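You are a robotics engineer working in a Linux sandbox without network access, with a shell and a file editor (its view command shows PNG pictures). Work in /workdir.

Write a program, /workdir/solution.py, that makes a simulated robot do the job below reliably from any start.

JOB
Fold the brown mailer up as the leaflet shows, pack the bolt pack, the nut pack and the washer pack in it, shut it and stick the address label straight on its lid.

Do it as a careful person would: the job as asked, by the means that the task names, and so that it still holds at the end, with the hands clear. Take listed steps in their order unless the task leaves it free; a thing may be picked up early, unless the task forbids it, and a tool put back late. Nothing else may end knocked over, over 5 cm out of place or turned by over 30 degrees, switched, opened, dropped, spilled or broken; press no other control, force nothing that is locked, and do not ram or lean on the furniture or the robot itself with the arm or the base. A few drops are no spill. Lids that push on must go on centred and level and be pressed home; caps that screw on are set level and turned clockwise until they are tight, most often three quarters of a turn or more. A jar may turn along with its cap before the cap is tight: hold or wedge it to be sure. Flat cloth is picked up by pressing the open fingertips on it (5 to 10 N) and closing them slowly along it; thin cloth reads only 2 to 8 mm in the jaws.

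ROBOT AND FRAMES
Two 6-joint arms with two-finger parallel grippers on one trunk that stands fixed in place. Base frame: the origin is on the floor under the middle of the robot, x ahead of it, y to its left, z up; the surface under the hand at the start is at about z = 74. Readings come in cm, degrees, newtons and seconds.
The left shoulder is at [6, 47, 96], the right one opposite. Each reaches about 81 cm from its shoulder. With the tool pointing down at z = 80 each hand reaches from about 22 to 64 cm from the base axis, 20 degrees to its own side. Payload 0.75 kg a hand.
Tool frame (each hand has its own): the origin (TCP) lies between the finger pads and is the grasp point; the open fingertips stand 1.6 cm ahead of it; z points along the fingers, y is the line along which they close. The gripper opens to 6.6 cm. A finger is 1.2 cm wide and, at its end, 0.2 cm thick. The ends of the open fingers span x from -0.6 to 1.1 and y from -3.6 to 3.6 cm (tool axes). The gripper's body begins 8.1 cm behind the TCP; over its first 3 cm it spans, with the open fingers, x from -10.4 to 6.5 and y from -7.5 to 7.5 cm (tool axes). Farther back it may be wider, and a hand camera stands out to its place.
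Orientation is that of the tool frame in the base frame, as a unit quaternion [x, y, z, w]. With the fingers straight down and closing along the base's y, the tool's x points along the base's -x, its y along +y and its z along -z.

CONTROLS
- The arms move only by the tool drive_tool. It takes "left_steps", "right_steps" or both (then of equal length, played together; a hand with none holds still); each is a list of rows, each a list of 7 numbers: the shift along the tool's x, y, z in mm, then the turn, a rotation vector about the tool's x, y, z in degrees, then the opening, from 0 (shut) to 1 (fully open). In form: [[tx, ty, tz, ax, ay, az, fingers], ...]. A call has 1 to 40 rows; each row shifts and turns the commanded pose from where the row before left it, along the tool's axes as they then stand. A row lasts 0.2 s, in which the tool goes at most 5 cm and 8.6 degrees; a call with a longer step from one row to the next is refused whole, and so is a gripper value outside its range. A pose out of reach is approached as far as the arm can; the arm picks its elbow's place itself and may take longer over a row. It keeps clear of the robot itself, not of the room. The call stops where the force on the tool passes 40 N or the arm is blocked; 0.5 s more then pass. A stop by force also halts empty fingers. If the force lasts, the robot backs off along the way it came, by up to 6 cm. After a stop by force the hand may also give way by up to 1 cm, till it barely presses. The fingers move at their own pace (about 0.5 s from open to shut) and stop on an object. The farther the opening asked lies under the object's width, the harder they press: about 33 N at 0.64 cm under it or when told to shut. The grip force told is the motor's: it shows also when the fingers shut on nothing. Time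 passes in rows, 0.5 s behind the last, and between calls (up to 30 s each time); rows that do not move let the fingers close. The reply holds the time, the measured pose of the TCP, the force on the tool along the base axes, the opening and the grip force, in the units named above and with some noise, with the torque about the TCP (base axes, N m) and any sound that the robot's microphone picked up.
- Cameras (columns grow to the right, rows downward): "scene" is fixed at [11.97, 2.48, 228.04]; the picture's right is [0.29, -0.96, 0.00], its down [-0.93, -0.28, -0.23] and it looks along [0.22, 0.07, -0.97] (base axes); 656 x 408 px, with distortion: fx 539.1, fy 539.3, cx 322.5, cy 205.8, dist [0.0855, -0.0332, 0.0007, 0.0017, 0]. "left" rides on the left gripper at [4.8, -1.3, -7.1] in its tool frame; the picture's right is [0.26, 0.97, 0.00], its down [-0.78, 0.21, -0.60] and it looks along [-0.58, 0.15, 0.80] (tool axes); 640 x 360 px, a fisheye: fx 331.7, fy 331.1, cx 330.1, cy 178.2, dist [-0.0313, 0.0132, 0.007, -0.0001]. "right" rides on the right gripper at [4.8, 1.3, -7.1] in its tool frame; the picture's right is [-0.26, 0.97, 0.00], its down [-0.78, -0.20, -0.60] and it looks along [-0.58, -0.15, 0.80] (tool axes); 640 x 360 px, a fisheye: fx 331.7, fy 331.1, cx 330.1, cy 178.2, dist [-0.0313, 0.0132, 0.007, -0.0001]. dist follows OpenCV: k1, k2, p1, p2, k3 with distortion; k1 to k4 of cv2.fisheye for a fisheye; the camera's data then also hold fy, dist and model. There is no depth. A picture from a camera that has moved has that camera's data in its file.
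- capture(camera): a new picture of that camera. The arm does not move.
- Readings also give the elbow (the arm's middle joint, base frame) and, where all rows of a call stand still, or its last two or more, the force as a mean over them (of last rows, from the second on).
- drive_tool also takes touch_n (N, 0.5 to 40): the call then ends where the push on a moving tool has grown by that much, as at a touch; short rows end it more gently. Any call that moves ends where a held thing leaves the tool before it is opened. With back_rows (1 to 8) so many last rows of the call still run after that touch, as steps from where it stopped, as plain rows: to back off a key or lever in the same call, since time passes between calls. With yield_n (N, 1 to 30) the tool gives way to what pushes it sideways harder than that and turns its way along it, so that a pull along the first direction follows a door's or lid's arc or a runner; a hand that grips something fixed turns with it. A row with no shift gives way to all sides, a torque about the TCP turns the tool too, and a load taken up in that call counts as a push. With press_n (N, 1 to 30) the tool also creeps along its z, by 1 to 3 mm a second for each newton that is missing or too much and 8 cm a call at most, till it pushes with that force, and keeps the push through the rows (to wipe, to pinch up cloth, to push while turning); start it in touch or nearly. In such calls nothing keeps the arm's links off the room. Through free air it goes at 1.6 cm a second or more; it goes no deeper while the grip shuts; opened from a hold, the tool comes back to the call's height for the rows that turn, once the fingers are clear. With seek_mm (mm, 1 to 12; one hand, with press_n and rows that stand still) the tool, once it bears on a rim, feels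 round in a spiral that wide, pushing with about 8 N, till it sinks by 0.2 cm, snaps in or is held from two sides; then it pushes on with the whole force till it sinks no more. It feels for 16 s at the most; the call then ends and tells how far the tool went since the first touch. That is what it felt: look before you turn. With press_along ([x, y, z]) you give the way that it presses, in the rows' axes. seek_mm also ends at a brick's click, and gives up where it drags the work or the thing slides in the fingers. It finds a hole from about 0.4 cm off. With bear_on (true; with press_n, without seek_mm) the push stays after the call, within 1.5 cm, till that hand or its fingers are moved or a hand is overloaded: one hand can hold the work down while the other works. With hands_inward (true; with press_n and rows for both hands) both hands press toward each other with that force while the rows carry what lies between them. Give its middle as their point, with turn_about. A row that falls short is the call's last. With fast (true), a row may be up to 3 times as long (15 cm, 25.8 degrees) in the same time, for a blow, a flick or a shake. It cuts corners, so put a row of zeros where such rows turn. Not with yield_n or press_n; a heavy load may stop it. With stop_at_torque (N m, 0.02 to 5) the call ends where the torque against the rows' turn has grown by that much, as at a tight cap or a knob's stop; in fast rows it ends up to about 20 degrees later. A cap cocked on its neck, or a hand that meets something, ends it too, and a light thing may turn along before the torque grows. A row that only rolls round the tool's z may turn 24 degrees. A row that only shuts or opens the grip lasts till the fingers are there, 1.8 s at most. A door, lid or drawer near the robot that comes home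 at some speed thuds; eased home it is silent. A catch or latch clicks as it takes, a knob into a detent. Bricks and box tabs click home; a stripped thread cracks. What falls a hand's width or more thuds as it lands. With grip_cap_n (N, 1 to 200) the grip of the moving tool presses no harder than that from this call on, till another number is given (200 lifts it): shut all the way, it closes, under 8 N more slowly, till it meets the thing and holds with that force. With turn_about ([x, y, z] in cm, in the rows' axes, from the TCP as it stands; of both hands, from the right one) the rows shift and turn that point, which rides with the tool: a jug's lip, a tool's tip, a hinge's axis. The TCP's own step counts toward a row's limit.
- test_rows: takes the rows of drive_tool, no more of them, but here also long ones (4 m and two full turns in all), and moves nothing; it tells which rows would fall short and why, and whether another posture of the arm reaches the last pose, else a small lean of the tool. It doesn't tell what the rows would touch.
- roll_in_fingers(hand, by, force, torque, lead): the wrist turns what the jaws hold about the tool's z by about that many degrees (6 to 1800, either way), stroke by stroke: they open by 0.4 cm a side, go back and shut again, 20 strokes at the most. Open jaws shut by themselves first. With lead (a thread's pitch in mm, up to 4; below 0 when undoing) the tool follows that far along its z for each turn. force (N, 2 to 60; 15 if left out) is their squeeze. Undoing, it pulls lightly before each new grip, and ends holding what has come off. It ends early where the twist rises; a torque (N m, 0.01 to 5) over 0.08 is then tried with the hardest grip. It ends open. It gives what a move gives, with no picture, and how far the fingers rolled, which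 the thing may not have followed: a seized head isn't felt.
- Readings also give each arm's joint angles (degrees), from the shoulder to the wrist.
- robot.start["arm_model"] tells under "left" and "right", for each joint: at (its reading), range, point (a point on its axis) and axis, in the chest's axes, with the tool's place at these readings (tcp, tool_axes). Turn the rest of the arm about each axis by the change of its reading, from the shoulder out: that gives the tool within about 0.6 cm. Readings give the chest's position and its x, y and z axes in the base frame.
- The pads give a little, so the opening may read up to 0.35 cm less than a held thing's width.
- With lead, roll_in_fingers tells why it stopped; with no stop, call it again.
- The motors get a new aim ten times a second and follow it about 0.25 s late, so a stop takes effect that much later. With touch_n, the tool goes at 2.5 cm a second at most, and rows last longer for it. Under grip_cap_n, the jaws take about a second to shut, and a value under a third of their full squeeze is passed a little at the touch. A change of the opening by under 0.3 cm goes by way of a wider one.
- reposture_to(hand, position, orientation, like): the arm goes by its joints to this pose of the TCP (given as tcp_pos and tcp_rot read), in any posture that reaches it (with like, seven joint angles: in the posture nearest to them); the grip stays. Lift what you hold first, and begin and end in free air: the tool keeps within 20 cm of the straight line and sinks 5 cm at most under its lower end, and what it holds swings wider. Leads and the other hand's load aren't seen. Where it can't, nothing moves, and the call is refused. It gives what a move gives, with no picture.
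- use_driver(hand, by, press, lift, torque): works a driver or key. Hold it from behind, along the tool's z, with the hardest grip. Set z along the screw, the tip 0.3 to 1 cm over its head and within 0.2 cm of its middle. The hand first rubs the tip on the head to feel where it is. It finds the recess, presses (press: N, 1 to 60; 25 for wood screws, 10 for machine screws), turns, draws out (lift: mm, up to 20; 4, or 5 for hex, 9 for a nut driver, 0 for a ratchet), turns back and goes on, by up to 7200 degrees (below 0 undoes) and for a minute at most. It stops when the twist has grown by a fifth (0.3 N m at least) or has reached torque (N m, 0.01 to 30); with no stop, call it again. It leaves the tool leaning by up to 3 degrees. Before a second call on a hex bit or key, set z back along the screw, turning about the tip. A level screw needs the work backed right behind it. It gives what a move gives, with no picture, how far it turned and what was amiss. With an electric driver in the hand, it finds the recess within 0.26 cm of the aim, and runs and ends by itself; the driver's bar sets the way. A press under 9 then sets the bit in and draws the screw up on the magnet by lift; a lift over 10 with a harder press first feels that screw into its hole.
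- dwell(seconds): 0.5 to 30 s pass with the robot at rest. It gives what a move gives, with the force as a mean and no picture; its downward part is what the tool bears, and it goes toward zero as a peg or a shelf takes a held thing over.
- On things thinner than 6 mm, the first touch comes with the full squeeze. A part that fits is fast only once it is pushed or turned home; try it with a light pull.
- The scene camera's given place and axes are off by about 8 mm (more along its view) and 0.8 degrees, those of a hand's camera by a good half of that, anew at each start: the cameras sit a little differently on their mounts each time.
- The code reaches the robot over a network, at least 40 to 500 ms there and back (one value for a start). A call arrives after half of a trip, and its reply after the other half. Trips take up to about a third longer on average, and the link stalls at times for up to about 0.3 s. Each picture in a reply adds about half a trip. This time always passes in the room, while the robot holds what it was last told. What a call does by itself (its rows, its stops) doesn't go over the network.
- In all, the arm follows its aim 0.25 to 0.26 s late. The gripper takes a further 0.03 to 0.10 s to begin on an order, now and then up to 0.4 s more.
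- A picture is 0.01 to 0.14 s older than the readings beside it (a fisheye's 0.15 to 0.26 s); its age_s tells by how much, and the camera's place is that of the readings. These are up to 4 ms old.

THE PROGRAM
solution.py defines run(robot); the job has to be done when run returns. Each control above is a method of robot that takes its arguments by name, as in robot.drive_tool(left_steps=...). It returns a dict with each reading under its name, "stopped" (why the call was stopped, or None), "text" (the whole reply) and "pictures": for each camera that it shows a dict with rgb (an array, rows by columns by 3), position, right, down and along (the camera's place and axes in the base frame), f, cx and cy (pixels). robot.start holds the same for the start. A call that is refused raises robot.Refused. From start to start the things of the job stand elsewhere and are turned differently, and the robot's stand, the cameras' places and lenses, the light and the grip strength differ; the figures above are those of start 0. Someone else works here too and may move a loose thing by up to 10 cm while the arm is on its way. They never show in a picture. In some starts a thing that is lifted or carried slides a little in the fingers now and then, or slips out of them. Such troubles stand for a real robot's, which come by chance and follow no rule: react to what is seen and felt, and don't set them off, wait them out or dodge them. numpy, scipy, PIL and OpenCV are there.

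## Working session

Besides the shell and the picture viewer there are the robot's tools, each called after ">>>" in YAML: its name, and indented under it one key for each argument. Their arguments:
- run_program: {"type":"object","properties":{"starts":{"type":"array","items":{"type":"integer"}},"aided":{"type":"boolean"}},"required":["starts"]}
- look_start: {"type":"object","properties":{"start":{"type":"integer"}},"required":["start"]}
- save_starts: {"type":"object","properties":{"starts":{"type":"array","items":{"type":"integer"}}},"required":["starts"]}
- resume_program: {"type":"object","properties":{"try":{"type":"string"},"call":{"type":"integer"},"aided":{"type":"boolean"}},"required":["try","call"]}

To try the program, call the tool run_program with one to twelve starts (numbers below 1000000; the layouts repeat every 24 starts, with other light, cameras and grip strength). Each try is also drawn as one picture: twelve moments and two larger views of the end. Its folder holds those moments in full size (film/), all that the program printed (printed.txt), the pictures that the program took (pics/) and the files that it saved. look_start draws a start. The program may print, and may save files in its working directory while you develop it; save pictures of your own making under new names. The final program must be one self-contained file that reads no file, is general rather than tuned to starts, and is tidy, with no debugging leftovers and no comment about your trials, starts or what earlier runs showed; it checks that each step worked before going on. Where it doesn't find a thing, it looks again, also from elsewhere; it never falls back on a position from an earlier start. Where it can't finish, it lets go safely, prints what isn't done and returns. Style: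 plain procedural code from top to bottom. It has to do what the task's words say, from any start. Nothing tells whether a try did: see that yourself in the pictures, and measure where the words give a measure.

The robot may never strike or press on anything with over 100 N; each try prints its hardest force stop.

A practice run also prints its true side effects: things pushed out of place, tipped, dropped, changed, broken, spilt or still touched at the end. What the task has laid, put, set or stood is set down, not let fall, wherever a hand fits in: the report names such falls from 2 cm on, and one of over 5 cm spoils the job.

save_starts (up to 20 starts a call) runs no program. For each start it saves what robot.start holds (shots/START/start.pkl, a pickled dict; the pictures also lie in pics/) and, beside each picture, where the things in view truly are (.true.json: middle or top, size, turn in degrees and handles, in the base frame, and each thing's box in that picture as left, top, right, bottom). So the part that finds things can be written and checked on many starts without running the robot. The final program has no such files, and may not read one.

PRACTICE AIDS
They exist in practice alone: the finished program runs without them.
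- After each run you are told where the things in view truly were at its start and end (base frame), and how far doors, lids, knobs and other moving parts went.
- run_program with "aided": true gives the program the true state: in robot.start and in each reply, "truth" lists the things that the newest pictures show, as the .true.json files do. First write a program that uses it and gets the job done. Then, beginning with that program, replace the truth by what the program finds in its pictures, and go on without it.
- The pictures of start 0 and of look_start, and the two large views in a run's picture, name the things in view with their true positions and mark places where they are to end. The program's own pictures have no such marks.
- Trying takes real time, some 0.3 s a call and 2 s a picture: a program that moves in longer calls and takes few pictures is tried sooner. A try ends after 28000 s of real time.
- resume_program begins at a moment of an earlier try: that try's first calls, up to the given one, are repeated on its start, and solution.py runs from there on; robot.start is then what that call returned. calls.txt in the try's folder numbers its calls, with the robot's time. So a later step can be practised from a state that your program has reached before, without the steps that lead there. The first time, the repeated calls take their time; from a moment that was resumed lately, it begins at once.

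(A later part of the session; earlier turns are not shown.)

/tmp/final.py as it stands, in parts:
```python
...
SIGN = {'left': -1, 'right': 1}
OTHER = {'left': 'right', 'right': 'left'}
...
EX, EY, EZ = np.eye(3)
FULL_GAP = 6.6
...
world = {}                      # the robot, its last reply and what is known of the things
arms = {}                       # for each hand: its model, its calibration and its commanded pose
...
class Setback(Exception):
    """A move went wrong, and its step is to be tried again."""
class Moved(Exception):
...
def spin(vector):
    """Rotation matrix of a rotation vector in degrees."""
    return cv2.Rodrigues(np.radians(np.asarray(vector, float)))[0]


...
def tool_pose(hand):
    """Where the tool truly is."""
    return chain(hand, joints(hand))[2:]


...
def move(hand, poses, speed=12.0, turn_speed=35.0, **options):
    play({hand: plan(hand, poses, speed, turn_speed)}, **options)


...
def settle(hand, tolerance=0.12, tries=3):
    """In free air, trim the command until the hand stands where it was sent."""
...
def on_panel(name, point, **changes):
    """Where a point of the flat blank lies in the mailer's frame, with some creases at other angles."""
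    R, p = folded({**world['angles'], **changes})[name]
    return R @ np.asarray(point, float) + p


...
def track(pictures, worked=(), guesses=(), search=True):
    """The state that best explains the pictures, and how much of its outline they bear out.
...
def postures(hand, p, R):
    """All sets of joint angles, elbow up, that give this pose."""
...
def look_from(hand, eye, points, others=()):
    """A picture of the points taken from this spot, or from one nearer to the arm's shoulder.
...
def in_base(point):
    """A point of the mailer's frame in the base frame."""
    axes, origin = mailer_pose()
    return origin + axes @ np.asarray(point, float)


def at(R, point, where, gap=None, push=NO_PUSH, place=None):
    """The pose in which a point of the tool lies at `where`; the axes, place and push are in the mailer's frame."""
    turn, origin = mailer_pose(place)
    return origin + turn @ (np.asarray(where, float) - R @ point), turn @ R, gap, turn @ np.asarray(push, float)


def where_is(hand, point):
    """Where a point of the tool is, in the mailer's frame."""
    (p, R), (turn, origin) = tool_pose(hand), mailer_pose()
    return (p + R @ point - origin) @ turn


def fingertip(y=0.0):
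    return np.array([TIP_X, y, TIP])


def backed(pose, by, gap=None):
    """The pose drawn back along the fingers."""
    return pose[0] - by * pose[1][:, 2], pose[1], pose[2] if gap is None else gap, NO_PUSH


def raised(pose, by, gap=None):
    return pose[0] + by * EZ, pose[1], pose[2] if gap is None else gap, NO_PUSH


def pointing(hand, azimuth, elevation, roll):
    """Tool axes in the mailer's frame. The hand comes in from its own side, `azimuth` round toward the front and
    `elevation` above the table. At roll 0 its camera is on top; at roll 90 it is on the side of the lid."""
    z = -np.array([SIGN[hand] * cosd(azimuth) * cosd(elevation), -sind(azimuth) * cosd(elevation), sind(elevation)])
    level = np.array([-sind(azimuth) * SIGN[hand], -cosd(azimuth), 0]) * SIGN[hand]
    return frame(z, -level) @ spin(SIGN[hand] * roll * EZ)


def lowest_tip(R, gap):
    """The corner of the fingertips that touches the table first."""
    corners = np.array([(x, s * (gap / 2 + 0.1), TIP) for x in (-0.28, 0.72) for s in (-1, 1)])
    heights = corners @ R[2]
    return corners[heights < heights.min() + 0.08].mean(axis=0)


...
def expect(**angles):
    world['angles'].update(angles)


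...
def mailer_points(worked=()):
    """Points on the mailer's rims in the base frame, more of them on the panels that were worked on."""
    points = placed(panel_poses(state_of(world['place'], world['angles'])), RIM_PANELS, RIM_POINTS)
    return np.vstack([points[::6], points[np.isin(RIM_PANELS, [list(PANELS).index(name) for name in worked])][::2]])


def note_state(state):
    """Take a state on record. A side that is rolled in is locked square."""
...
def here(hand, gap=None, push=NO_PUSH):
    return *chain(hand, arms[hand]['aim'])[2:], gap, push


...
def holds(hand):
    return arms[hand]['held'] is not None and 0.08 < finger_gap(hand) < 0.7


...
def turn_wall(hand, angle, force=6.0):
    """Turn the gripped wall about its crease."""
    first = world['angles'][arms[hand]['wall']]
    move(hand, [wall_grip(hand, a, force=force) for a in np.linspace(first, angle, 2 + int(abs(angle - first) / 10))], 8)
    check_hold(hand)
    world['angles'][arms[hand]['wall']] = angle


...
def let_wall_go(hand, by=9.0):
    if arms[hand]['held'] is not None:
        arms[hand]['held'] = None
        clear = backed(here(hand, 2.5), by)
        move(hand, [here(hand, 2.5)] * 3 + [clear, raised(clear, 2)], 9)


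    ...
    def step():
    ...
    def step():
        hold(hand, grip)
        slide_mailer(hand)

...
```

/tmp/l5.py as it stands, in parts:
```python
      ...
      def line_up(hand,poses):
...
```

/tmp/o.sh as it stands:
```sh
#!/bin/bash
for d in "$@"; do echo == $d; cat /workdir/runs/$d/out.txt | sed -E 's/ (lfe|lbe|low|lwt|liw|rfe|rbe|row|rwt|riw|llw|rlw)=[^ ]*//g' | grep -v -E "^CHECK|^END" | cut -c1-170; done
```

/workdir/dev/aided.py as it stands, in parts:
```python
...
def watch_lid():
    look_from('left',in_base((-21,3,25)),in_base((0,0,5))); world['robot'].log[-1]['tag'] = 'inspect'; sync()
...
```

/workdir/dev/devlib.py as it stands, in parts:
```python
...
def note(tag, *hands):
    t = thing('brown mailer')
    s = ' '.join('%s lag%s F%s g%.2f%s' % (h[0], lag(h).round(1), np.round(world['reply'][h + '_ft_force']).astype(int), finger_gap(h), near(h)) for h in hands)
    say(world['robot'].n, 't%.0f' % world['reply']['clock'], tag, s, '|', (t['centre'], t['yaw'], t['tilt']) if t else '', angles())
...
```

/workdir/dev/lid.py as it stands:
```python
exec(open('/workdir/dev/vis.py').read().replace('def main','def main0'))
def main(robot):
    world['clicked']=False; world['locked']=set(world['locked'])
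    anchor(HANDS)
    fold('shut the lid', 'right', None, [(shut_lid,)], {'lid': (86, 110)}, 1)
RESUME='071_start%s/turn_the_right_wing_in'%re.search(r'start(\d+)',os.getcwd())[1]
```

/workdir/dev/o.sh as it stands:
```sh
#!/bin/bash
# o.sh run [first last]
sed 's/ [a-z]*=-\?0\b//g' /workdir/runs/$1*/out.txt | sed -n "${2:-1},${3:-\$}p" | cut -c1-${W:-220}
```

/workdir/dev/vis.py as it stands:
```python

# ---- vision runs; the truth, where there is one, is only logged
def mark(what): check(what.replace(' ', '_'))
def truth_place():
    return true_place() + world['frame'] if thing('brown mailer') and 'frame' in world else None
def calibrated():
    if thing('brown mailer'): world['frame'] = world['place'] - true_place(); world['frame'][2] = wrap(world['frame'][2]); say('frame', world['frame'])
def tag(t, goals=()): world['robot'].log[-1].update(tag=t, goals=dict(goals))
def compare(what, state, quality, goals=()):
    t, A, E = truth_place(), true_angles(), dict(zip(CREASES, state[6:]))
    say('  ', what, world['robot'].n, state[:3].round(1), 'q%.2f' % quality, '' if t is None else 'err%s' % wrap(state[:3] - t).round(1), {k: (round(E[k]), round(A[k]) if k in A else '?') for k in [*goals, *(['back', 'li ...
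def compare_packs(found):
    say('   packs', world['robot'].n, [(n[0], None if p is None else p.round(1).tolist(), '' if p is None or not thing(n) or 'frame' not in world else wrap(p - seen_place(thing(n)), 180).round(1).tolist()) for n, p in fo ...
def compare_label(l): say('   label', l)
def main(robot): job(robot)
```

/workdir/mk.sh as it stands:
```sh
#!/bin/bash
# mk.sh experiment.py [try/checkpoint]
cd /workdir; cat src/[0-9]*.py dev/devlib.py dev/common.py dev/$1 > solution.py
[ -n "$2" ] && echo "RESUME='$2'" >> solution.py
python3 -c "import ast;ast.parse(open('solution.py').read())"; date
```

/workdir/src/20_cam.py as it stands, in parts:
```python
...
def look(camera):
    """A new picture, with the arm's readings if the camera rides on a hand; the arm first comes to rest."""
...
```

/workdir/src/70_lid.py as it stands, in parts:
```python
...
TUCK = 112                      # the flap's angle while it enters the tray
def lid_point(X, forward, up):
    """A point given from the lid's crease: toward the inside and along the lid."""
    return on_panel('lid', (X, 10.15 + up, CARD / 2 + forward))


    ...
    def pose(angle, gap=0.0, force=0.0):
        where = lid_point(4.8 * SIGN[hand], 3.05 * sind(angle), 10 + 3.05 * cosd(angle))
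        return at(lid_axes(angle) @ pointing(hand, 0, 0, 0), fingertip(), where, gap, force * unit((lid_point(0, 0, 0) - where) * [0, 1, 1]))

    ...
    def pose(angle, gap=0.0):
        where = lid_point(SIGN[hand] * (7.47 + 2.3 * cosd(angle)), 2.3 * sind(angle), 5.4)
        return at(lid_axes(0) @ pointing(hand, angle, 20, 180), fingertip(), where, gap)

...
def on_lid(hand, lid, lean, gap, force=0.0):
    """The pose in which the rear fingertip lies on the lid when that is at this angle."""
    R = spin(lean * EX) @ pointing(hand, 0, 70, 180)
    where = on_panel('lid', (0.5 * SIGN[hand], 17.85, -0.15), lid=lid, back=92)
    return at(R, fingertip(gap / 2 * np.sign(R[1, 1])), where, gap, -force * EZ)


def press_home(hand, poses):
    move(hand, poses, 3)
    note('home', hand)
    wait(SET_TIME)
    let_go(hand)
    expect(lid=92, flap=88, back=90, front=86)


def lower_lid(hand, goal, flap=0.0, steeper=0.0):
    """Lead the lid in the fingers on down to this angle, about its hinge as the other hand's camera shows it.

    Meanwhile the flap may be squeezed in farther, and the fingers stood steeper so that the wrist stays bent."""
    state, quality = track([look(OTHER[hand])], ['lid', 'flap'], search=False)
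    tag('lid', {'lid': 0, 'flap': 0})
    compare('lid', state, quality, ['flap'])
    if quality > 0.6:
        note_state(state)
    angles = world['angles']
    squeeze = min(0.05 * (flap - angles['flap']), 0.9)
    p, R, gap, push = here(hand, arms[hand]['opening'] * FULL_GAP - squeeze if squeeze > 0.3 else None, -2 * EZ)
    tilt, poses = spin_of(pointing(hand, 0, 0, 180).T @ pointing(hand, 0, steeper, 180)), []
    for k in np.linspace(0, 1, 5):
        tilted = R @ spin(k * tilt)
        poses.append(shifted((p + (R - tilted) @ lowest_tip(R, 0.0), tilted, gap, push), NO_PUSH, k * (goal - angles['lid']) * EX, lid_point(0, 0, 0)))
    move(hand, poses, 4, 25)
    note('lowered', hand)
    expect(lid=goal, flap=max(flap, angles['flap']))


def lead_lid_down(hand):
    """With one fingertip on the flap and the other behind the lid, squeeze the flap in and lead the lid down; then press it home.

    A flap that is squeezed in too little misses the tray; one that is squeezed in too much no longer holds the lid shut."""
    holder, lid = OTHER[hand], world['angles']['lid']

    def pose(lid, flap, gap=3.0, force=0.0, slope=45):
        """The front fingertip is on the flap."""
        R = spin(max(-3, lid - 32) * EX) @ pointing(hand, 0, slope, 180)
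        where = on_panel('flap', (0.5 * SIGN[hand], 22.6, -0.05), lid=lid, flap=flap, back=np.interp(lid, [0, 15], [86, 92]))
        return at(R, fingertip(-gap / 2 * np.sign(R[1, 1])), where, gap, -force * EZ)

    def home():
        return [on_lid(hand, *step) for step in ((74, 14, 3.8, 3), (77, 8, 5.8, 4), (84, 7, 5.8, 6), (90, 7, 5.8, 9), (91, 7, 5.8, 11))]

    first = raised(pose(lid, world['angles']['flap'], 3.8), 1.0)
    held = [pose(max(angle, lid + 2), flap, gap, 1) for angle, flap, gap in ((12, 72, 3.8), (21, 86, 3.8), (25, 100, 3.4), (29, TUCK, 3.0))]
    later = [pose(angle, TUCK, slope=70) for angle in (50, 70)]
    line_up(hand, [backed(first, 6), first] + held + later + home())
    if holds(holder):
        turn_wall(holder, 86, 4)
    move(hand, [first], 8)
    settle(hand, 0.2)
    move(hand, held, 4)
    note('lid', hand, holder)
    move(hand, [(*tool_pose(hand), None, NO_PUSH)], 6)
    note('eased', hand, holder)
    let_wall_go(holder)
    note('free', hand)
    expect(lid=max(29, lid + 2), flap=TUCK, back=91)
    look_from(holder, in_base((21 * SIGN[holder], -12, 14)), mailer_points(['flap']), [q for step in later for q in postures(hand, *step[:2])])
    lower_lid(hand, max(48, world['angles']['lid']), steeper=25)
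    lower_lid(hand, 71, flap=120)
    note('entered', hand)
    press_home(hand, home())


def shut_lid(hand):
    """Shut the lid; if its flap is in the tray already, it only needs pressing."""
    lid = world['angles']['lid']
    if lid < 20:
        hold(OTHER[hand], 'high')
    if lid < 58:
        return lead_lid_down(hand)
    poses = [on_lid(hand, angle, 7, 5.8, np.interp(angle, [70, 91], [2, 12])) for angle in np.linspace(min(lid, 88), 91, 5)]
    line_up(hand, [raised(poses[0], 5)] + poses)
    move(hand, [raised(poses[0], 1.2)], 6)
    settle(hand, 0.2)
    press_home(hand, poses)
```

>>> resume_program:
  try: "071_start107"
  call: 465
  aided: true

```text
start 107: the program ran to its end; ended at 932 s after 33 calls; force stops 0; side effects: none; picture: runs/077_start107/film.png
truly, at the start (base frame, cm): brown mailer middle [30.1, 2.2, 74.1], turned -82.0 degrees; bolt pack middle [46.0, 26.0, 75.0], turned 56.0 degrees; brown mailer inside top [30.5, 2.3, 74.3], turned -82.0 degrees; nut pack middle [60.7, 34.5, 74.9], turned 49.0 degrees; washer pack middle [49.6, 16.9, 74.9], turned -40.0 degrees; address label middle [43.7, -35.5, 81.5], turned -99.0 degrees; brown mailer right back ear middle [39.0, -7.1, 74.1], turned to 0.0 degrees (shut 90.0, open 0.0); brown mailer right outer wall middle [31.7, -8.8, 74.1], turned to -0.0 degrees (shut 90.0, open 0.0); brown mailer right wall top middle [32.1, -11.6, 74.1], turned to -0.0 degrees (shut 90.0, open 0.0); brown mailer back wall middle [37.7, 3.3, 74.1], turned to -0.0 degrees (shut 90.0, open 0.0); brown mailer right inner wall middle [32.5, -14.3, 74.1], turned to 0.0 degrees (shut 90.0, open 0.0); brown mailer right lid wing middle [46.5, -4.7, 74.1], turned to 0.0 degrees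 (shut 90.0, open 0.0); brown mailer right front ear middle [24.1, -9.2, 74.1], turned to -0.0 degrees (shut 90.0, open 0.0); brown mailer lid middle [45.1, 4.4, 74.1], turned to -0.0 degrees (shut 90.0, open 0.0); brown mailer front wall middle [22.5, 1.1, 74.1], turned to 0.0 degrees (shut 90.0, open 0.0); brown mailer left back ear middle [36.0, 13.7, 74.1], turned to 0.0 degrees (shut 90.0, open 0.0)
truly, at the end (base frame, cm): brown mailer middle [43.6, 1.9, 74.1], turned -89.0 degrees; bolt pack middle [44.0, 5.4, 75.3], turned -2.0 degrees; nut pack middle [44.0, -0.5, 75.2], turned 0.0 degrees; washer pack middle [44.0, 5.0, 77.2], turned 179.0 degrees; address label middle [43.7, -35.5, 81.5], turned -99.0 degrees; brown mailer left wall top middle [43.4, 10.2, 79.2], turned to 84.1 degrees (shut 90.0, open 0.0); brown mailer left front ear middle [40.3, 10.1, 76.7], turned to 89.4 degrees (shut 90.0, open 0.0); brown mailer left outer wall middle [43.4, 10.5, 76.7], turned to 89.4 degrees (shut 90.0, open 0.0); brown mailer left inner wall middle [43.4, 9.8, 76.8], turned to 95.0 degrees (shut 90.0, open 0.0); brown mailer left lid wing middle [43.5, 9.2, 77.1], turned to 95.7 degrees (shut 90.0, open 0.0); brown mailer right wall top middle [43.7, -6.4, 79.1], turned to 94.3 degrees (shut 90.0, open 0.0); brown mailer right front ear middle [40.6, -6.4, 76.7], turned to 89.4 degrees (shut 90.0, open 0.0); brown mailer right lid wing middle [43.7, -5.3, 77.1], turned to 96.6 degrees (shut 90.0, open 0.0); brown mailer right outer wall middle [43.7, -6.7, 76.7], turned to 89.4 degrees (shut 90.0, open 0.0); brown mailer right inner wall middle [43.7, -6.0, 76.7], turned to 84.9 degrees (shut 90.0, open 0.0); brown mailer front wall middle [38.2, 1.8, 76.6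], turned to 85.3 degrees (shut 90.0, open 0.0)
truly, parts that move: brown mailer right back ear turns from 90 (shut) to 0 (open) degrees: 0 at the start, 0 to 0 on the way, 0 at the end; brown mailer right outer wall turns from 90 (shut) to 0 (open) degrees: -0 at the start, -0 to 89.5 on the way, 89.4 at the end; brown mailer right wall top turns from 90 (shut) to 0 (open) degrees: -0 at the start, -0 to 94.3 on the way, 94.3 at the end; brown mailer back wall turns from 90 (shut) to 0 (open) degrees: -0 at the start, -0 to 91.5 on the way, 91.5 at the end; brown mailer right inner wall turns from 90 (shut) to 0 (open) degrees: 0 at the start, 0 to 84.9 on the way, 84.9 at the end; brown mailer right lid wing turns from 90 (shut) to 0 (open) degrees: 0 at the start, 0 to 96.7 on the way, 96.6 at the end; brown mailer right front ear turns from 90 (shut) to 0 (open) degrees: -0 at the start, -0 to 89.4 on the way, 89.4 at the end; brown mailer lid turns from 90 (shut) to 0 (open) degrees: -0 at the start, -0.8 to 91.4 on the way, 91.3 at the end
```

```bash
cd /workdir; /tmp/o.sh $(ls runs|tail -1)
```

```text
== 077_start107
473 t892 lid r lag[0.3 0.1 0.5] F[-1  0  4] g3.37 l lag[ 0.  -0.1  0. ] F[ 4 -3  0] g0.22 | ([43.3, 1.9, 74.1], -89.0, 0) fw=86 l=26 tf=111
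474 t894 eased r lag[0.3 0.  0.2] F[-2  0  1] g3.07 l lag[-0.  -0.1  0. ] F[ 4 -2  0] g0.22 | ([43.3, 1.9, 74.2], -89.0, 0) fw=86 l=23 tf=115
475 t897 free r lag[0.4 0.  0.3] F[-1 -2  0] g3.07 | ([43.3, 1.9, 74.1], -89.0, 0) fw=86 bw=92 l=23 tf=114
   lid 481 [ 42.9   1.5 -89.6] q0.91 err[ 0.  -0.2 -0.6] {'flap': (113, 113), 'back': (91, 92), 'lid': (22, 22)}
482 t906 lowered r lag[-0.   0.1  0.1] F[-1 -3  5] g3.03 | ([43.3, 1.9, 74.1], -89.0, 0) fw=86 bw=92 l=52 tf=112
   lid 484 [ 42.9   1.5 -89.8] q0.91 err[ 0.  -0.2 -0.7] {'flap': (112, 112), 'back': (92, 92), 'lid': (52, 53)}
   >> 485 ['stopped in row 2 (right hand): the held thing left the tool; the commanded pose is now the measured one']
488 t913 lowered r lag[-0.2  0.2 -0.2] F[ 0 -1  6] g2.63 | ([43.7, 2.0, 74.1], -89.0, 0) fw=86 l=76 tf=103
488 t913 entered r lag[-0.2  0.2 -0.2] F[ 0 -1  6] g2.63 | ([43.7, 2.0, 74.1], -89.0, 0) fw=86 l=76 tf=103
489 t916 home r lag[ 0.2 -0.2 -0. ] F[-7 -9 18] g5.77 | ([43.6, 1.9, 74.1], -89.0, 0) fw=85 l=91 tf=88
   inspect 498 [ 43.2   1.8 -89.4] q0.98 err[ 0.   0.1 -0.5] {'lid': (90, '?'), 'back': (91, '?')}
498 t932 DONE shut the lid  | ([43.6, 1.9, 74.1], -89.0, 0)
```

```bash
cd /workdir; python3 - <<'E'
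import pickle,numpy as np
for r in ('077_start107','076_start107'):
    L=pickle.load(open('/workdir/runs/%s/log.pkl'%r,'rb'))
    for e in L:
        if 480<e['n']<490 and 'right_joint angles' in e['r']:
            T={t['name']:t for t in e['r'].get('truth') or []}
            g=lambda n:T.get('brown mailer '+n,{}).get('now')
            rows=e['k'].get('right_steps')
            print(e['n'],e['name'],e['r']['clock'],e['r']['right_tcp_pos'],e['r']['right_finger_gap'],e['r']['right_gripper_force'],g('lid'),g('tuck flap'),T.get('brown mailer',{}).get('centre'),np.round(np.array(rows)[:,6]*6.6,2) if rows else '')
E
```

```text
482 drive_tool 905.5 [40.44, 0.88, 85.06] 3.03 2.5 52.3 111.8 [43.3, 1.9, 74.1] [3. 3. 3. 3. 3. 3. 3. 3. 3.]
483 dwell 906.8 [40.41, 0.88, 85.01] 3.03 2.4 52.6 111.8 [43.3, 1.9, 74.1] 
485 drive_tool 908.8 [40.36, 0.85, 84.87] 2.63 2.6 55.5 114.1 [43.4, 1.9, 74.1] [2.58 2.58 2.58 2.58 2.58 2.58 2.58 2.58 2.58]
486 reposture_to 909.8 [40.28, 0.87, 84.85] 2.63 2.6 56.1 112.0 [43.5, 1.9, 74.1] 
487 reposture_to 910.8 [40.14, 0.89, 84.42] 2.66 3.3 59.0 109.4 [43.6, 2.0, 74.1] 
488 drive_tool 913.0 [38.74, 0.29, 81.19] 2.63 2.1 75.8 103.2 [43.7, 2.0, 74.1] [2.58 2.58 2.58 2.58 2.58 2.58 2.58]
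489 drive_tool 916.1 [38.15, 0.51, 80.79] 5.77 0.0 91.2 88.2 [43.6, 1.9, 74.1] [2.82 3.07 3.31 3.56 3.8  4.8  5.8  5.8  5.8  5.8  5.8  5.8 ]
482 dwell 901.5 [44.09, -0.02, 89.31] 3.0 1.4 19.4 113.5 [43.1, 1.8, 74.1] 
484 drive_tool 905.2 [40.61, -0.12, 85.08] 3.07 3.8 52.4 116.8 [43.1, 1.9, 74.1] [3. 3. 3. 3. 3. 3. 3. 3. 3. 3.]
485 dwell 906.5 [40.59, -0.14, 85.07] 3.07 3.9 52.5 116.5 [43.1, 1.8, 74.1] 
487 drive_tool 909.4 [40.18, -1.0, 81.59] 2.11 4.9 78.2 131.2 [43.1, 1.8, 74.1] [2.1 2.1 2.1 2.1 2.1 2.1 2.1]
488 drive_tool 912.6 [38.07, -0.21, 80.9] 5.81 0.0 91.2 88.1 [43.2, 2.1, 74.1] [2.44 2.78 3.12 3.46 3.8  4.8  5.8  5.8  5.8  5.8  5.8  5.8 ]
489 dwell 917.3 [38.13, -0.18, 80.89] 5.81 0.1 91.7 87.6 [43.2, 2.1, 74.1] 
```

```bash
cd /workdir; python3 - <<'E'
import re
s=open('src/70_lid.py').read()
a=s.index('def lower_lid'); b=s.index('def lead_lid_down')
s=s[:a]+'''def across_flap(hand, lid):
    """Tool axes for jaws that hold the flap and the lid between them; lower down they stand steeper, so that the wrist stays bent."""
    return spin(max(-3, lid - 33) * EX) @ pointing(hand, 0, np.interp(lid, [29, 48], [45, 70]), 180)


def lower_lid(hand, goal, flap=0.0):
    """Lead the lid in the fingers on down to this angle, about its hinge as the other hand's camera shows it, and squeeze the flap in this far."""
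    state, quality = track([look(OTHER[hand])], ['lid', 'flap'], search=False)
    tag('lid', {'lid': 0, 'flap': 0})
    compare('lid', state, quality, ['flap'])
    if quality > 0.6:
        note_state(state)
    lid, hinge, corner = world['angles']['lid'], lid_point(0, 0, 0), lowest_tip(tool_pose(hand)[1], 0.0)
    squeeze = min(0.05 * (flap - world['angles']['flap']), 0.9)
    gap, lever = arms[hand]['opening'] * FULL_GAP - squeeze * (squeeze > 0.35), where_is(hand, corner) - hinge
    move(hand, [at(across_flap(hand, angle), corner, hinge + spin((angle - lid) * EX) @ lever, gap, -3 * EZ)
                for angle in np.linspace(lid, max(lid, goal), 7)[1:]], 4, 30)
    note('lowered', hand)
    expect(lid=max(lid, goal), flap=max(flap, world['angles']['flap']))


'''+s[b:]
s=s.replace('''    def pose(lid, flap, gap=3.0, force=0.0, slope=45):
        """The front fingertip is on the flap."""
        R = spin(max(-3, lid - 32) * EX) @ pointing(hand, 0, slope, 180)
''','''    def pose(lid, flap, gap=3.0, force=0.0):
        """The front fingertip is on the flap."""
        R = across_flap(hand, lid)
''').replace("pose(angle, TUCK, slope=70)","pose(angle, TUCK)").replace('''    lower_lid(hand, max(48, world['angles']['lid']), steeper=25)
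    lower_lid(hand, 71, flap=120)
''','''    lower_lid(hand, 51)
    lower_lid(hand, 73, TUCK + 11)
''')
open('src/70_lid.py','w').write(s)
E
./mk.sh lid.py
```

```text
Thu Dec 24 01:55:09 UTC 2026
```

>>> resume_program:
  try: "071_start107"
  call: 465
  aided: true

```text
start 107: the program ran to its end; ended at 933 s after 33 calls; force stops 0; side effects: none; picture: runs/078_start107/film.png
truly, at the start (base frame, cm): brown mailer middle [30.1, 2.2, 74.1], turned -82.0 degrees; bolt pack middle [46.0, 26.0, 75.0], turned 56.0 degrees; brown mailer inside top [30.5, 2.3, 74.3], turned -82.0 degrees; nut pack middle [60.7, 34.5, 74.9], turned 49.0 degrees; washer pack middle [49.6, 16.9, 74.9], turned -40.0 degrees; address label middle [43.7, -35.5, 81.5], turned -99.0 degrees; brown mailer right back ear middle [39.0, -7.1, 74.1], turned to 0.0 degrees (shut 90.0, open 0.0); brown mailer right outer wall middle [31.7, -8.8, 74.1], turned to -0.0 degrees (shut 90.0, open 0.0); brown mailer right wall top middle [32.1, -11.6, 74.1], turned to -0.0 degrees (shut 90.0, open 0.0); brown mailer back wall middle [37.7, 3.3, 74.1], turned to -0.0 degrees (shut 90.0, open 0.0); brown mailer right inner wall middle [32.5, -14.3, 74.1], turned to 0.0 degrees (shut 90.0, open 0.0); brown mailer right lid wing middle [46.5, -4.7, 74.1], turned to 0.0 degrees (shut 90.0, open 0.0); brown mailer right front ear middle [24.1, -9.2, 74.1], turned to -0.0 degrees (shut 90.0, open 0.0); brown mailer lid middle [45.1, 4.4, 74.1], turned to -0.0 degrees (shut 90.0, open 0.0); brown mailer front wall middle [22.5, 1.1, 74.1], turned to 0.0 degrees (shut 90.0, open 0.0); brown mailer left back ear middle [36.0, 13.7, 74.1], turned to 0.0 degrees (shut 90.0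, open 0.0)
truly, at the end (base frame, cm): brown mailer middle [44.8, 1.4, 74.1], turned -85.0 degrees; bolt pack middle [44.8, 5.0, 75.3], turned 1.0 degrees; nut pack middle [45.2, -1.0, 75.2], turned 4.0 degrees; washer pack middle [44.8, 4.6, 77.2], turned -177.0 degrees; address label middle [43.7, -35.5, 81.5], turned -99.0 degrees; brown mailer left lid wing middle [44.0, 8.6, 80.7], turned to 95.7 degrees (shut 90.0, open 0.0); brown mailer left wall top middle [44.0, 9.6, 79.2], turned to 84.2 degrees (shut 90.0, open 0.0); brown mailer left front ear middle [41.0, 9.3, 76.6], turned to 89.4 degrees (shut 90.0, open 0.0); brown mailer tuck flap middle [39.6, 0.9, 85.2], turned to 33.8 degrees (shut 90.0, open 0.0); brown mailer left outer wall middle [44.0, 9.9, 76.7], turned to 89.4 degrees (shut 90.0, open 0.0); brown mailer right lid wing middle [45.3, -5.9, 80.7], turned to 96.5 degrees (shut 90.0, open 0.0); brown mailer lid middle [45.8, 1.5, 82.1], turned to 52.2 degrees (shut 90.0, open 0.0); brown mailer right wall top middle [45.5, -6.9, 79.1], turned to 94.3 degrees (shut 90.0, open 0.0); brown mailer front wall middle [39.5, 0.9, 76.6], turned to 86.8 degrees (shut 90.0, open 0.0); brown mailer right inner wall middle [45.5, -6.5, 76.7], turned to 84.8 degrees (shut 90.0, open 0.0); brown mailer right outer wall middle [45.6, -7.2, 76.7], turned to 89.5 degrees (shut 90.0, open 0.0)
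truly, parts that move: brown mailer right back ear turns from 90 (shut) to 0 (open) degrees: 0 at the start, 0 to 0 on the way, 0 at the end; brown mailer right outer wall turns from 90 (shut) to 0 (open) degrees: -0 at the start, -0 to 89.5 on the way, 89.5 at the end; brown mailer right wall top turns from 90 (shut) to 0 (open) degrees: -0 at the start, -0 to 94.4 on the way, 94.3 at the end; brown mailer back wall turns from 90 (shut) to 0 (open) degrees: -0 at the start, -0 to 91.5 on the way, 91.5 at the end; brown mailer right inner wall turns from 90 (shut) to 0 (open) degrees: 0 at the start, 0 to 84.8 on the way, 84.8 at the end; brown mailer right lid wing turns from 90 (shut) to 0 (open) degrees: 0 at the start, 0 to 96.7 on the way, 96.5 at the end; brown mailer right front ear turns from 90 (shut) to 0 (open) degrees: -0 at the start, -0 to 89.4 on the way, 89.4 at the end; brown mailer lid turns from 90 (shut) to 0 (open) degrees: -0 at the start, -0.8 to 87 on the way, 52.2 at the end
```

```bash
cd /workdir; /tmp/o.sh $(ls runs|tail -1)
```

```text
== 078_start107
473 t892 lid r lag[0.3 0.1 0.6] F[2 0 8] g2.85 l lag[ 0.1 -0.2  0. ] F[ 5 -5  0] g0.22 | ([43.4, 1.9, 74.1], -89.0, 0) fw=86 l=27 tf=114
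474 t894 eased r lag[0.5 0.1 0.6] F[0 0 0] g2.92 l lag[ 0.  -0.2  0. ] F[ 5 -4 -1] g0.22 | ([43.4, 1.9, 74.1], -89.0, 0) fw=86 l=22 tf=112
475 t897 free r lag[0.4 0.1 0.6] F[5 2 0] g3.00 | ([43.4, 1.9, 74.1], -89.0, 0) fw=86 bw=92 l=22 tf=109
   lid 481 [ 43.    1.5 -89.4] q0.92 err[ 0.1 -0.2 -0.3] {'flap': (107, 108), 'back': (91, 92), 'lid': (21, 21)}
482 t906 lowered r lag[-0.   0.1 -0.2] F[5 8 1] g3.03 | ([43.4, 1.9, 74.1], -89.0, 0) fw=86 bw=92 l=53 tf=102
   lid 484 [ 43.    1.5 -89.7] q0.94 err[ 0.1 -0.2 -0.8] {'flap': (102, 102), 'back': (92, 92), 'lid': (53, 53)}
485 t911 lowered r lag[-0.2  0.3 -0.2] F[0 0 6] g2.04 | ([44.4, 2.0, 74.1], -89.0, 0) fw=88 l=79 tf=72
485 t911 entered r lag[-0.2  0.3 -0.2] F[0 0 6] g2.04 | ([44.4, 2.0, 74.1], -89.0, 0) fw=88 l=79 tf=72
486 t914 home r lag[ 0.4 -0.   0.5] F[-7 -9 20] g5.77 | ([44.5, 2.1, 74.1], -88.0, 0) fw=87 l=87 tf=13
   inspect 495 [ 44.3   1.3 -84.8] q0.92 err[-0.1  0.1  0. ] {'lid': (53, 52), 'back': (91, '?')}
   inspect 498 [ 44.3   1.2 -84.8] q0.88 err[-0.  0.  0.] {'lid': (53, 52), 'back': (91, '?')}
NOT DONE shut the lid
FAILED GiveUp('could not shut the lid') 
```

```bash
cd /workdir; python3 - <<'E'
import re
s=open('src/70_lid.py').read()
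s=re.sub(r"TUCK = 112 .*\n","TUCK = 117                      # the flap's angle as it enters: with much less it misses the tray, with much more it no longer holds the lid\n",s)
a=s.index('def lower_lid'); b=s.index('def shut_lid')
s=s[:a]+'''def watch_lid(hand):
    """The angles of the lid and the flap, as this hand's camera shows them."""
    state, quality = track([look(hand)], ['lid', 'flap'], search=False)
    tag('lid', {'lid': 0, 'flap': 0})
    compare('lid', state, quality, ['flap'])
    if quality > 0.6:
        note_state(state)
    return world['angles']['lid'], world['angles']['flap']


def swing_lid(hand, goal):
    """Turn the lid in the fingers about its hinge."""
    lid, hinge, corner = world['angles']['lid'], lid_point(0, 0, 0), lowest_tip(tool_pose(hand)[1], 0.0)
    lever = where_is(hand, corner) - hinge
    move(hand, [at(across_flap(hand, angle), corner, hinge + spin((angle - lid) * EX) @ lever, None, -3 * EZ)
                for angle in np.linspace(lid, goal, 7)[1:]], 4, 30)
    note('swung', hand)
    expect(lid=goal)


def tuck_flap_in(hand):
    """Lead the lid down till its flap is in the tray. The flap can be squeezed in farther only while the lid is nearly upright."""
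    for _ in range(7):
        lid, flap = watch_lid(OTHER[hand])
        gap = arms[hand]['opening'] * FULL_GAP - np.clip(0.045 * (TUCK + 2 - flap), 0.4, 0.7)
        if lid < 40 and flap < TUCK - 7 and gap > 1.4:
            move(hand, [here(hand, gap, -4 * EZ)] * 3)
            note('squeezed', hand)
            expect(flap=TUCK)
        elif lid < 40:
            swing_lid(hand, 51)
        elif flap < TUCK - 15 and gap > 1.4:
            swing_lid(hand, 22)
        else:
            break
    swing_lid(hand, 73)
    if watch_lid(OTHER[hand])[1] < 85:
        move(hand, [here(hand, 5.0)] * 2 + [raised(here(hand, 5.0), 11)], 5)
        expect(lid=28, flap=62)
        raise Setback('the flap missed the tray')


def lead_lid_down(hand):
    """With one fingertip on the flap and the other behind the lid, squeeze the flap in and lead the lid down; then press it home."""
    holder, lid = OTHER[hand], world['angles']['lid']

    def pose(lid, flap, gap=2.7, force=0.0):
        """The front fingertip is on the flap."""
        R = across_flap(hand, lid)
        where = on_panel('flap', (0.5 * SIGN[hand], 22.6, -0.05), lid=lid, flap=flap, back=np.interp(lid, [0, 15], [86, 92]))
        return at(R, fingertip(-gap / 2 * np.sign(R[1, 1])), where, gap, -force * EZ)

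    def home():
        return [on_lid(hand, *step) for step in ((74, 14, 3.8, 3), (77, 8, 5.8, 4), (84, 7, 5.8, 6), (90, 7, 5.8, 9), (91, 7, 5.8, 11))]

    first = raised(pose(lid, world['angles']['flap'], 3.8), 1.0)
    held = [pose(max(angle, lid + 2), flap, gap, 1) for angle, flap, gap in ((12, 72, 3.8), (21, 86, 3.8), (25, 100, 3.3), (29, TUCK, 2.7))]
    later = [pose(angle, TUCK) for angle in (50, 70)]
    line_up(hand, [backed(first, 6), first] + held + later + home())
    if holds(holder):
        turn_wall(holder, 86, 4)
    move(hand, [first], 8)
    settle(hand, 0.2)
    move(hand, held, 4)
    note('lid', hand, holder)
    move(hand, [(*tool_pose(hand), None, -EZ)], 6)
    note('eased', hand, holder)
    let_wall_go(holder)
    note('free', hand)
    expect(lid=max(24, lid), flap=TUCK, back=91)
    look_from(holder, in_base((21 * SIGN[holder], -12, 14)), mailer_points(['flap']), [q for step in later for q in postures(hand, *step[:2])])
    tuck_flap_in(hand)
    note('entered', hand)
    press_home(hand, home())


'''+s[b:]
s=s.replace("    if lid < 20:\n","    if lid < 32:\n")
open('src/70_lid.py','w').write(s)
E
./mk.sh lid.py
```

```text
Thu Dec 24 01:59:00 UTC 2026
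```

>>> resume_program:
  try: "071_start107"
  call: 465
  aided: true

```text
start 107: the program ran to its end; ended at 937 s after 35 calls; force stops 0; side effects: none; picture: runs/079_start107/film.png
truly, at the start (base frame, cm): brown mailer middle [30.1, 2.2, 74.1], turned -82.0 degrees; bolt pack middle [46.0, 26.0, 75.0], turned 56.0 degrees; brown mailer inside top [30.5, 2.3, 74.3], turned -82.0 degrees; nut pack middle [60.7, 34.5, 74.9], turned 49.0 degrees; washer pack middle [49.6, 16.9, 74.9], turned -40.0 degrees; address label middle [43.7, -35.5, 81.5], turned -99.0 degrees; brown mailer right back ear middle [39.0, -7.1, 74.1], turned to 0.0 degrees (shut 90.0, open 0.0); brown mailer right outer wall middle [31.7, -8.8, 74.1], turned to -0.0 degrees (shut 90.0, open 0.0); brown mailer right wall top middle [32.1, -11.6, 74.1], turned to -0.0 degrees (shut 90.0, open 0.0); brown mailer back wall middle [37.7, 3.3, 74.1], turned to -0.0 degrees (shut 90.0, open 0.0); brown mailer right inner wall middle [32.5, -14.3, 74.1], turned to 0.0 degrees (shut 90.0, open 0.0); brown mailer right lid wing middle [46.5, -4.7, 74.1], turned to 0.0 degrees (shut 90.0, open 0.0); brown mailer right front ear middle [24.1, -9.2, 74.1], turned to -0.0 degrees (shut 90.0, open 0.0); brown mailer lid middle [45.1, 4.4, 74.1], turned to -0.0 degrees (shut 90.0, open 0.0); brown mailer front wall middle [22.5, 1.1, 74.1], turned to 0.0 degrees (shut 90.0, open 0.0); brown mailer left back ear middle [36.0, 13.7, 74.1], turned to 0.0 degrees (shut 90.0, open 0.0)
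truly, at the end (base frame, cm): brown mailer middle [40.4, 1.7, 74.1], turned -97.0 degrees; bolt pack middle [41.6, 5.3, 75.3], turned -11.0 degrees; brown mailer inside top [40.8, 1.7, 74.3], turned -97.0 degrees; nut pack middle [40.7, -0.8, 75.2], turned -8.0 degrees; washer pack middle [42.0, 4.8, 77.2], turned 173.0 degrees; address label middle [43.7, -35.5, 81.5], turned -99.0 degrees; brown mailer left wall top middle [41.4, 9.9, 79.2], turned to 84.2 degrees (shut 90.0, open 0.0); brown mailer left front ear middle [38.3, 10.3, 76.7], turned to 89.4 degrees (shut 90.0, open 0.0); brown mailer left lid wing middle [40.9, 9.0, 78.7], turned to 95.8 degrees (shut 90.0, open 0.0); brown mailer left outer wall middle [41.4, 10.3, 76.7], turned to 89.4 degrees (shut 90.0, open 0.0); brown mailer tuck flap middle [35.5, 2.3, 79.5], turned to 98.0 degrees (shut 90.0, open 0.0); brown mailer lid middle [40.5, 1.7, 80.4], turned to 73.9 degrees (shut 90.0, open 0.0); brown mailer front wall middle [35.0, 2.4, 76.6], turned to 85.0 degrees (shut 90.0, open 0.0); brown mailer right wall top middle [39.3, -6.5, 79.1], turned to 94.3 degrees (shut 90.0, open 0.0); brown mailer right lid wing middle [39.1, -5.4, 78.7], turned to 96.5 degrees (shut 90.0, open 0.0); brown mailer back wall middle [45.4, 1.1, 76.7], turned to 91.5 degrees (shut 90.0, open 0.0)
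truly, parts that move: brown mailer right back ear turns from 90 (shut) to 0 (open) degrees: 0 at the start, 0 to 0 on the way, 0 at the end; brown mailer right outer wall turns from 90 (shut) to 0 (open) degrees: -0 at the start, -0 to 89.5 on the way, 89.5 at the end; brown mailer right wall top turns from 90 (shut) to 0 (open) degrees: -0 at the start, -0 to 94.3 on the way, 94.3 at the end; brown mailer back wall turns from 90 (shut) to 0 (open) degrees: -0 at the start, -0 to 91.6 on the way, 91.5 at the end; brown mailer right inner wall turns from 90 (shut) to 0 (open) degrees: 0 at the start, 0 to 84.9 on the way, 84.9 at the end; brown mailer right lid wing turns from 90 (shut) to 0 (open) degrees: 0 at the start, 0 to 96.7 on the way, 96.5 at the end; brown mailer right front ear turns from 90 (shut) to 0 (open) degrees: -0 at the start, -0 to -0 on the way, -0 at the end; brown mailer lid turns from 90 (shut) to 0 (open) degrees: -0 at the start, -0.8 to 91.2 on the way, 73.9 at the end
```

```bash
cd /workdir; /tmp/o.sh $(ls runs|tail -1)
```

```text
== 079_start107
473 t892 lid r lag[0.2 0.2 0.6] F[-1  0  7] g3.07 l lag[ 0.  -0.1  0. ] F[ 5 -4  1] g0.22 | ([43.4, 2.0, 74.1], -88.0, 0) fw=86 l=28 tf=113
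474 t894 eased r lag[0.3 0.  0.2] F[-2 -2 -3] g2.66 l lag[-0.  -0.1  0. ] F[ 6 -3  2] g0.22 | ([43.4, 2.0, 74.2], -88.0, 0) fw=86 l=26 tf=119
475 t897 free r lag[0.3 0.2 0.5] F[ 6  3 -1] g2.59 | ([43.0, 2.0, 74.1], -91.0, 0) fw=86 bw=92 l=22 tf=121
   lid 481 [ 41.5   1.6 -93.2] q0.91 err[ 0.1 -0.2 -0.3] {'flap': (124, 129), 'back': (91, 92), 'lid': (19, 17)}
482 t908 swung r lag[ 0.3 -0.  -0.1] F[-1 -3  5] g2.52 | ([41.3, 2.0, 74.1], -95.0, 0) fw=86 bw=92 l=46 tf=139
   lid 484 [ 40.8   1.6 -95.8] q0.88 err[ 0.  -0.2 -0. ] {'flap': (135, 138), 'back': (91, 92), 'lid': (47, 46)}
485 t912 swung r lag[-0.   0.1 -0.2] F[2 2 6] g2.52 | ([41.0, 2.0, 74.1], -96.0, 0) fw=86 bw=92 l=75 tf=144
   lid 487 [ 40.7   1.7 -96.5] q0.94 err[ 0.2 -0.2 -0.6] {'flap': (134, 142), 'back': (91, 92), 'lid': (75, 76)}
487 t914 entered r lag[-0.1  0.1 -0.3] F[-1  1  4] g3.03 | ([40.9, 2.1, 74.1], -96.0, 0) fw=86 bw=92 l=76 tf=142
488 t917 home r lag[ 0.2 -0.2  0. ] F[-6 -9 18] g5.77 | ([40.4, 1.7, 74.1], -97.0, 0) fw=85 l=91 tf=88
   inspect 497 [ 39.9   1.6 -97.4] q0.92 err[-0.1  0.1 -0.5] {'lid': (75, 74), 'back': (91, '?')}
   inspect 500 [ 39.8   1.6 -97.2] q0.96 err[-0.1  0.  -0.4] {'lid': (75, 74), 'back': (91, '?')}
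NOT DONE shut the lid
FAILED GiveUp('could not shut the lid') 
```

```bash
cd /workdir; cat > /tmp/t8.py <<'E'
import pickle,numpy as np,sys,glob
for r in sys.argv[1:]:
    L=pickle.load(open(glob.glob('/workdir/runs/%s*/log.pkl'%r)[0],'rb'))
    print(r)
    for e in L:
        if 472<e['n']<490 and 'right_joint angles' in e['r']:
            T={t['name']:t for t in e['r'].get('truth') or []}
            g=lambda n:T.get('brown mailer '+n,{}).get('now')
            print(e['n'],e['name'][:5],e['k'].get('hand','')[:1],e['r']['clock'],e['r']['right_tcp_pos'],e['r']['right_finger_gap'],e['r']['right_gripper_force'],'lid',g('lid'),'flap',g('tuck flap'),'back',g('back wall'),T.get('brown mailer',{}).get('centre'),T.get('brown mailer',{}).get('tilt'))
E
python3 /tmp/t8.py 079 077
```

```text
079
473 drive  892.4 [44.6, 0.03, 88.57] 3.07 1.6 lid 28.0 flap 112.7 back None [43.4, 2.0, 74.1] 0
474 drive  893.9 [44.87, 0.04, 88.75] 2.66 4.8 lid 26.1 flap 119.4 back None [43.4, 2.0, 74.2] 0
475 drive  897.1 [44.93, 0.18, 89.06] 2.59 3.0 lid 22.4 flap 120.7 back 91.5 [43.0, 2.0, 74.1] 0
476 drive  899.1 [44.81, 0.24, 89.12] 2.85 3.7 lid 17.9 flap 122.2 back 91.5 [42.4, 2.0, 74.1] 0
477 repos l 900.9 [44.79, 0.28, 89.17] 3.07 0.4 lid 16.9 flap 120.4 back 91.5 [42.3, 2.0, 74.1] 0
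478 dwell  902.2 [44.83, 0.34, 89.14] 2.44 4.7 lid 16.9 flap 129.5 back 91.5 [42.1, 2.0, 74.1] 0
480 dwell  903.9 [44.63, 0.31, 89.14] 2.44 4.3 lid 17.3 flap 129.1 back 91.5 [41.9, 2.0, 74.1] 0
482 drive  907.7 [39.93, 1.49, 85.27] 2.52 4.1 lid 46.1 flap 138.6 back 91.5 [41.3, 2.0, 74.1] 0
483 dwell  909.1 [39.83, 1.53, 85.15] 2.63 4.2 lid 46.1 flap 138.4 back 91.5 [41.2, 2.0, 74.1] 0
485 drive  912.3 [37.96, 1.22, 80.82] 2.52 6.2 lid 74.9 flap 143.7 back 91.5 [41.0, 2.0, 74.1] 0
486 dwell  913.6 [37.92, 1.21, 80.73] 3.03 2.3 lid 74.3 flap 135.4 back 91.5 [41.0, 2.1, 74.1] 0
488 drive  917.3 [35.75, 1.34, 80.76] 5.77 0.0 lid 91.2 flap 88.2 back None [40.4, 1.7, 74.1] 0
489 dwell  922.0 [35.76, 1.37, 80.76] 5.77 0.0 lid 91.2 flap 88.2 back None [40.4, 1.7, 74.1] 0
077
473 drive  892.4 [44.68, -0.09, 88.63] 3.37 1.6 lid 25.8 flap 110.8 back None [43.3, 1.9, 74.1] 0
474 drive  893.9 [44.99, -0.09, 88.86] 3.07 3.2 lid 23.4 flap 114.6 back None [43.3, 1.9, 74.2] 0
475 drive  896.8 [45.03, -0.09, 88.96] 3.07 3.6 lid 22.8 flap 114.1 back 91.5 [43.3, 1.9, 74.1] 0
476 drive  898.0 [45.05, -0.09, 88.99] 3.07 3.2 lid 22.6 flap 113.8 back 91.5 [43.3, 1.9, 74.1] 0
477 repos l 899.3 [45.06, -0.08, 89.01] 3.07 2.9 lid 22.4 flap 113.6 back 91.5 [43.3, 1.9, 74.1] 0
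478 dwell  900.6 [45.08, -0.08, 89.04] 3.07 3.2 lid 22.2 flap 113.4 back 91.5 [43.3, 1.9, 74.1] 0
480 dwell  902.3 [45.07, -0.07, 89.09] 3.03 3.0 lid 22.0 flap 113.1 back 91.5 [43.3, 1.9, 74.1] 0
482 drive  905.5 [40.44, 0.88, 85.06] 3.03 2.5 lid 52.3 flap 111.8 back 91.5 [43.3, 1.9, 74.1] 0
483 dwell  906.8 [40.41, 0.88, 85.01] 3.03 2.4 lid 52.6 flap 111.8 back 91.5 [43.3, 1.9, 74.1] 0
485 drive  908.8 [40.36, 0.85, 84.87] 2.63 2.6 lid 55.5 flap 114.1 back 91.5 [43.4, 1.9, 74.1] 0
486 repos l 909.8 [40.28, 0.87, 84.85] 2.63 2.6 lid 56.1 flap 112.0 back 91.5 [43.5, 1.9, 74.1] 0
487 repos r 910.8 [40.14, 0.89, 84.42] 2.66 3.3 lid 59.0 flap 109.4 back 91.5 [43.6, 2.0, 74.1] 0
488 drive  913.0 [38.74, 0.29, 81.19] 2.63 2.1 lid 75.8 flap 103.2 back None [43.7, 2.0, 74.1] 0
489 drive  916.1 [38.15, 0.51, 80.79] 5.77 0.0 lid 91.2 flap 88.2 back None [43.6, 1.9, 74.1] 0
```

```bash
cd /workdir; cat > /tmp/t9.py <<'E'
import pickle,numpy as np,sys,glob
for f in sorted(glob.glob('/workdir/runs/07[0-9]_*/log.pkl')):
    L=pickle.load(open(f,'rb')); cmd=None; out=[]; on=False
    for e in L:
        rows=e['k'].get('right_steps')
        if rows:
            g=np.array(rows)[:,6]*6.6; cmd=g[-1]
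            if abs(g[0]-3.8)<.01 and 2.3<cmd<3.1 and len(g)>5: on=True; out.append('rows '+' '.join('%.2f'%x for x in g[-7:])+' |')
            if on and cmd>3.5: on=False
        if on and 'right_finger_gap' in e['r']: out.append('%s%.2f(%.0f)'%('R' if rows else '',e['r']['right_finger_gap'],e['r']['right_gripper_force']))
    print(f.split('/')[-2],' '.join(out))
E
python3 /tmp/t9.py | cut -c1-230
```

```text
070_start10 rows 3.80 3.80 3.80 3.55 3.30 2.85 2.40 | R2.21(5) 2.35(6) 2.54(3) R2.52(5)
070_start12 rows 3.80 3.80 3.80 3.55 3.30 2.85 2.40 | R2.53(3) 2.26(6) 2.44(2) R2.42(5)
070_start14 rows 3.80 3.80 3.80 3.55 3.30 2.85 2.40 | R2.70(1) 2.51(4) 2.52(4) 2.52(4) 2.52(4) R2.54(5)
070_start15 rows 3.80 3.80 3.80 3.55 3.30 2.85 2.40 | R2.49(2) 2.47(2) 2.47(3) 2.51(3) 2.53(4) 2.53(4) R2.53(6)
070_start18 rows 3.80 3.80 3.80 3.55 3.30 2.85 2.40 | R2.42(2) 2.44(2) 2.48(3) R2.48(3)
070_start19 rows 3.80 3.80 3.80 3.55 3.30 2.85 2.40 | R2.48(2) 2.46(2) 2.49(3) R2.55(5)
070_start20 rows 3.80 3.80 3.80 3.55 3.30 2.85 2.40 | R2.51(3) 2.48(3) 2.51(3) R2.57(5)
070_start21 rows 3.80 3.80 3.80 3.55 3.30 2.85 2.40 | R2.33(4) 2.48(2) 2.48(3) 2.50(4) 2.52(4) 2.55(4) R2.58(5)
070_start22 rows 3.80 3.80 3.80 3.55 3.30 2.85 2.40 | R2.50(4) 2.46(3) 2.50(3) R2.57(5)
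070_start23 rows 3.80 3.80 3.80 3.55 3.30 2.85 2.40 | R2.45(3) 2.45(3) 2.48(3) R2.50(4)
070_start3 
070_start7 rows 3.80 3.80 3.80 3.55 3.30 2.85 2.40 | R2.31(5) 2.75(3) 2.46(5) R2.48(4) 2.48(3) 2.50(5) R2.50(4)
071_start100 
071_start101 
071_start102 
071_start104 
071_start105 rows 3.80 3.80 3.80 3.55 3.30 2.85 2.40 | R2.70(5) 2.36(5) 2.24(3) R2.47(4)
071_start107 rows 3.80 3.80 3.80 3.55 3.30 2.85 2.40 | R1.70(9) 2.48(2) 2.44(2) 2.26(6) 2.77(2) 2.48(4) R2.00(17)
071_start109 rows 3.80 3.80 3.80 3.55 3.30 2.85 2.40 | R2.27(6) 2.42(5) 2.48(4) 2.45(4) 2.48(4) R2.50(5)
071_start112 
071_start113 
071_start96 rows 3.80 3.80 3.80 3.55 3.30 2.85 2.40 | R2.49(2) 2.70(6) 2.55(2) 2.49(5) 2.52(2) 1.80(7) 2.44(5) 2.55(2) 1.77(7) 2.29(5) 1.83(7) 2.46(1) R2.58(3)
071_start97 
071_start98 rows 3.80 3.80 3.80 3.55 3.30 2.85 2.40 | R2.48(3) 2.48(3) 2.48(4) R2.48(6)
072_start107 rows 3.80 3.80 3.80 3.60 3.40 3.20 3.00 | R2.85(4) 3.33(2) 2.81(3) 3.29(1) 3.03(2) 3.03(2) 3.00(1) R3.03(3) 3.03(3) R3.07(3) 3.07(4) R3.03(2)
073_start107 rows 3.80 3.80 3.80 3.60 3.40 3.20 3.00 | R3.22(2) 2.92(3) 2.85(4) 2.81(5) 2.92(3) 2.96(2) 3.00(2) 3.00(1) 3.00(1) 3.00(2) 3.00(2) 3.00(2)
074_start107 rows 3.80 3.80 3.80 3.60 3.40 3.20 3.00 | R2.85(4) R2.96(3) 2.77(3) 2.77(1) 3.00(1) 3.00(1) 3.03(0) R3.03(2) 2.81(4) R3.00(1) 3.03(2) R3.03(1)
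075_start107 rows 3.80 3.80 3.80 3.60 3.40 3.20 3.00 | R3.00(3) R3.11(1) 3.00(4) 3.29(1) 3.11(4) 3.03(1) 3.00(2) 3.03(2) 3.03(3) 3.03(2) 3.03(2) 3.03(2) R3.07(3) 3.07(4) R3.07(3) 3.07(4) R3.00(2)
076_start107 rows 3.80 3.80 3.80 3.60 3.40 3.20 3.00 | R3.29(2) R3.29(1) 2.74(5) 2.89(4) 3.03(1) 3.03(2) 3.03(1) 3.03(2) 3.00(1) R3.07(4) 3.07(4) R2.11(5)
077_start107 rows 3.80 3.80 3.80 3.60 3.40 3.20 3.00 | R3.37(2) R3.07(3) 3.07(4) 3.07(3) 3.07(3) 3.07(3) 3.03(3) R3.03(2) 3.03(2) R2.63(3) 2.63(3) 2.66(3) R2.63(2)
078_start107 rows 3.80 3.80 3.80 3.60 3.40 3.20 3.00 | R2.85(4) R2.92(2) 3.00(1) 3.00(1) 3.00(1) 3.00(1) 3.00(1) R3.03(2) 3.03(2) R2.04(0)
079_start107 rows 3.80 3.80 3.80 3.55 3.30 3.00 2.70 | R3.07(2) R2.66(5) 2.59(3) 2.85(4) 3.07(0) 2.44(5) 2.44(4) R2.52(4) 2.63(4) R2.52(6) 3.03(2)
```

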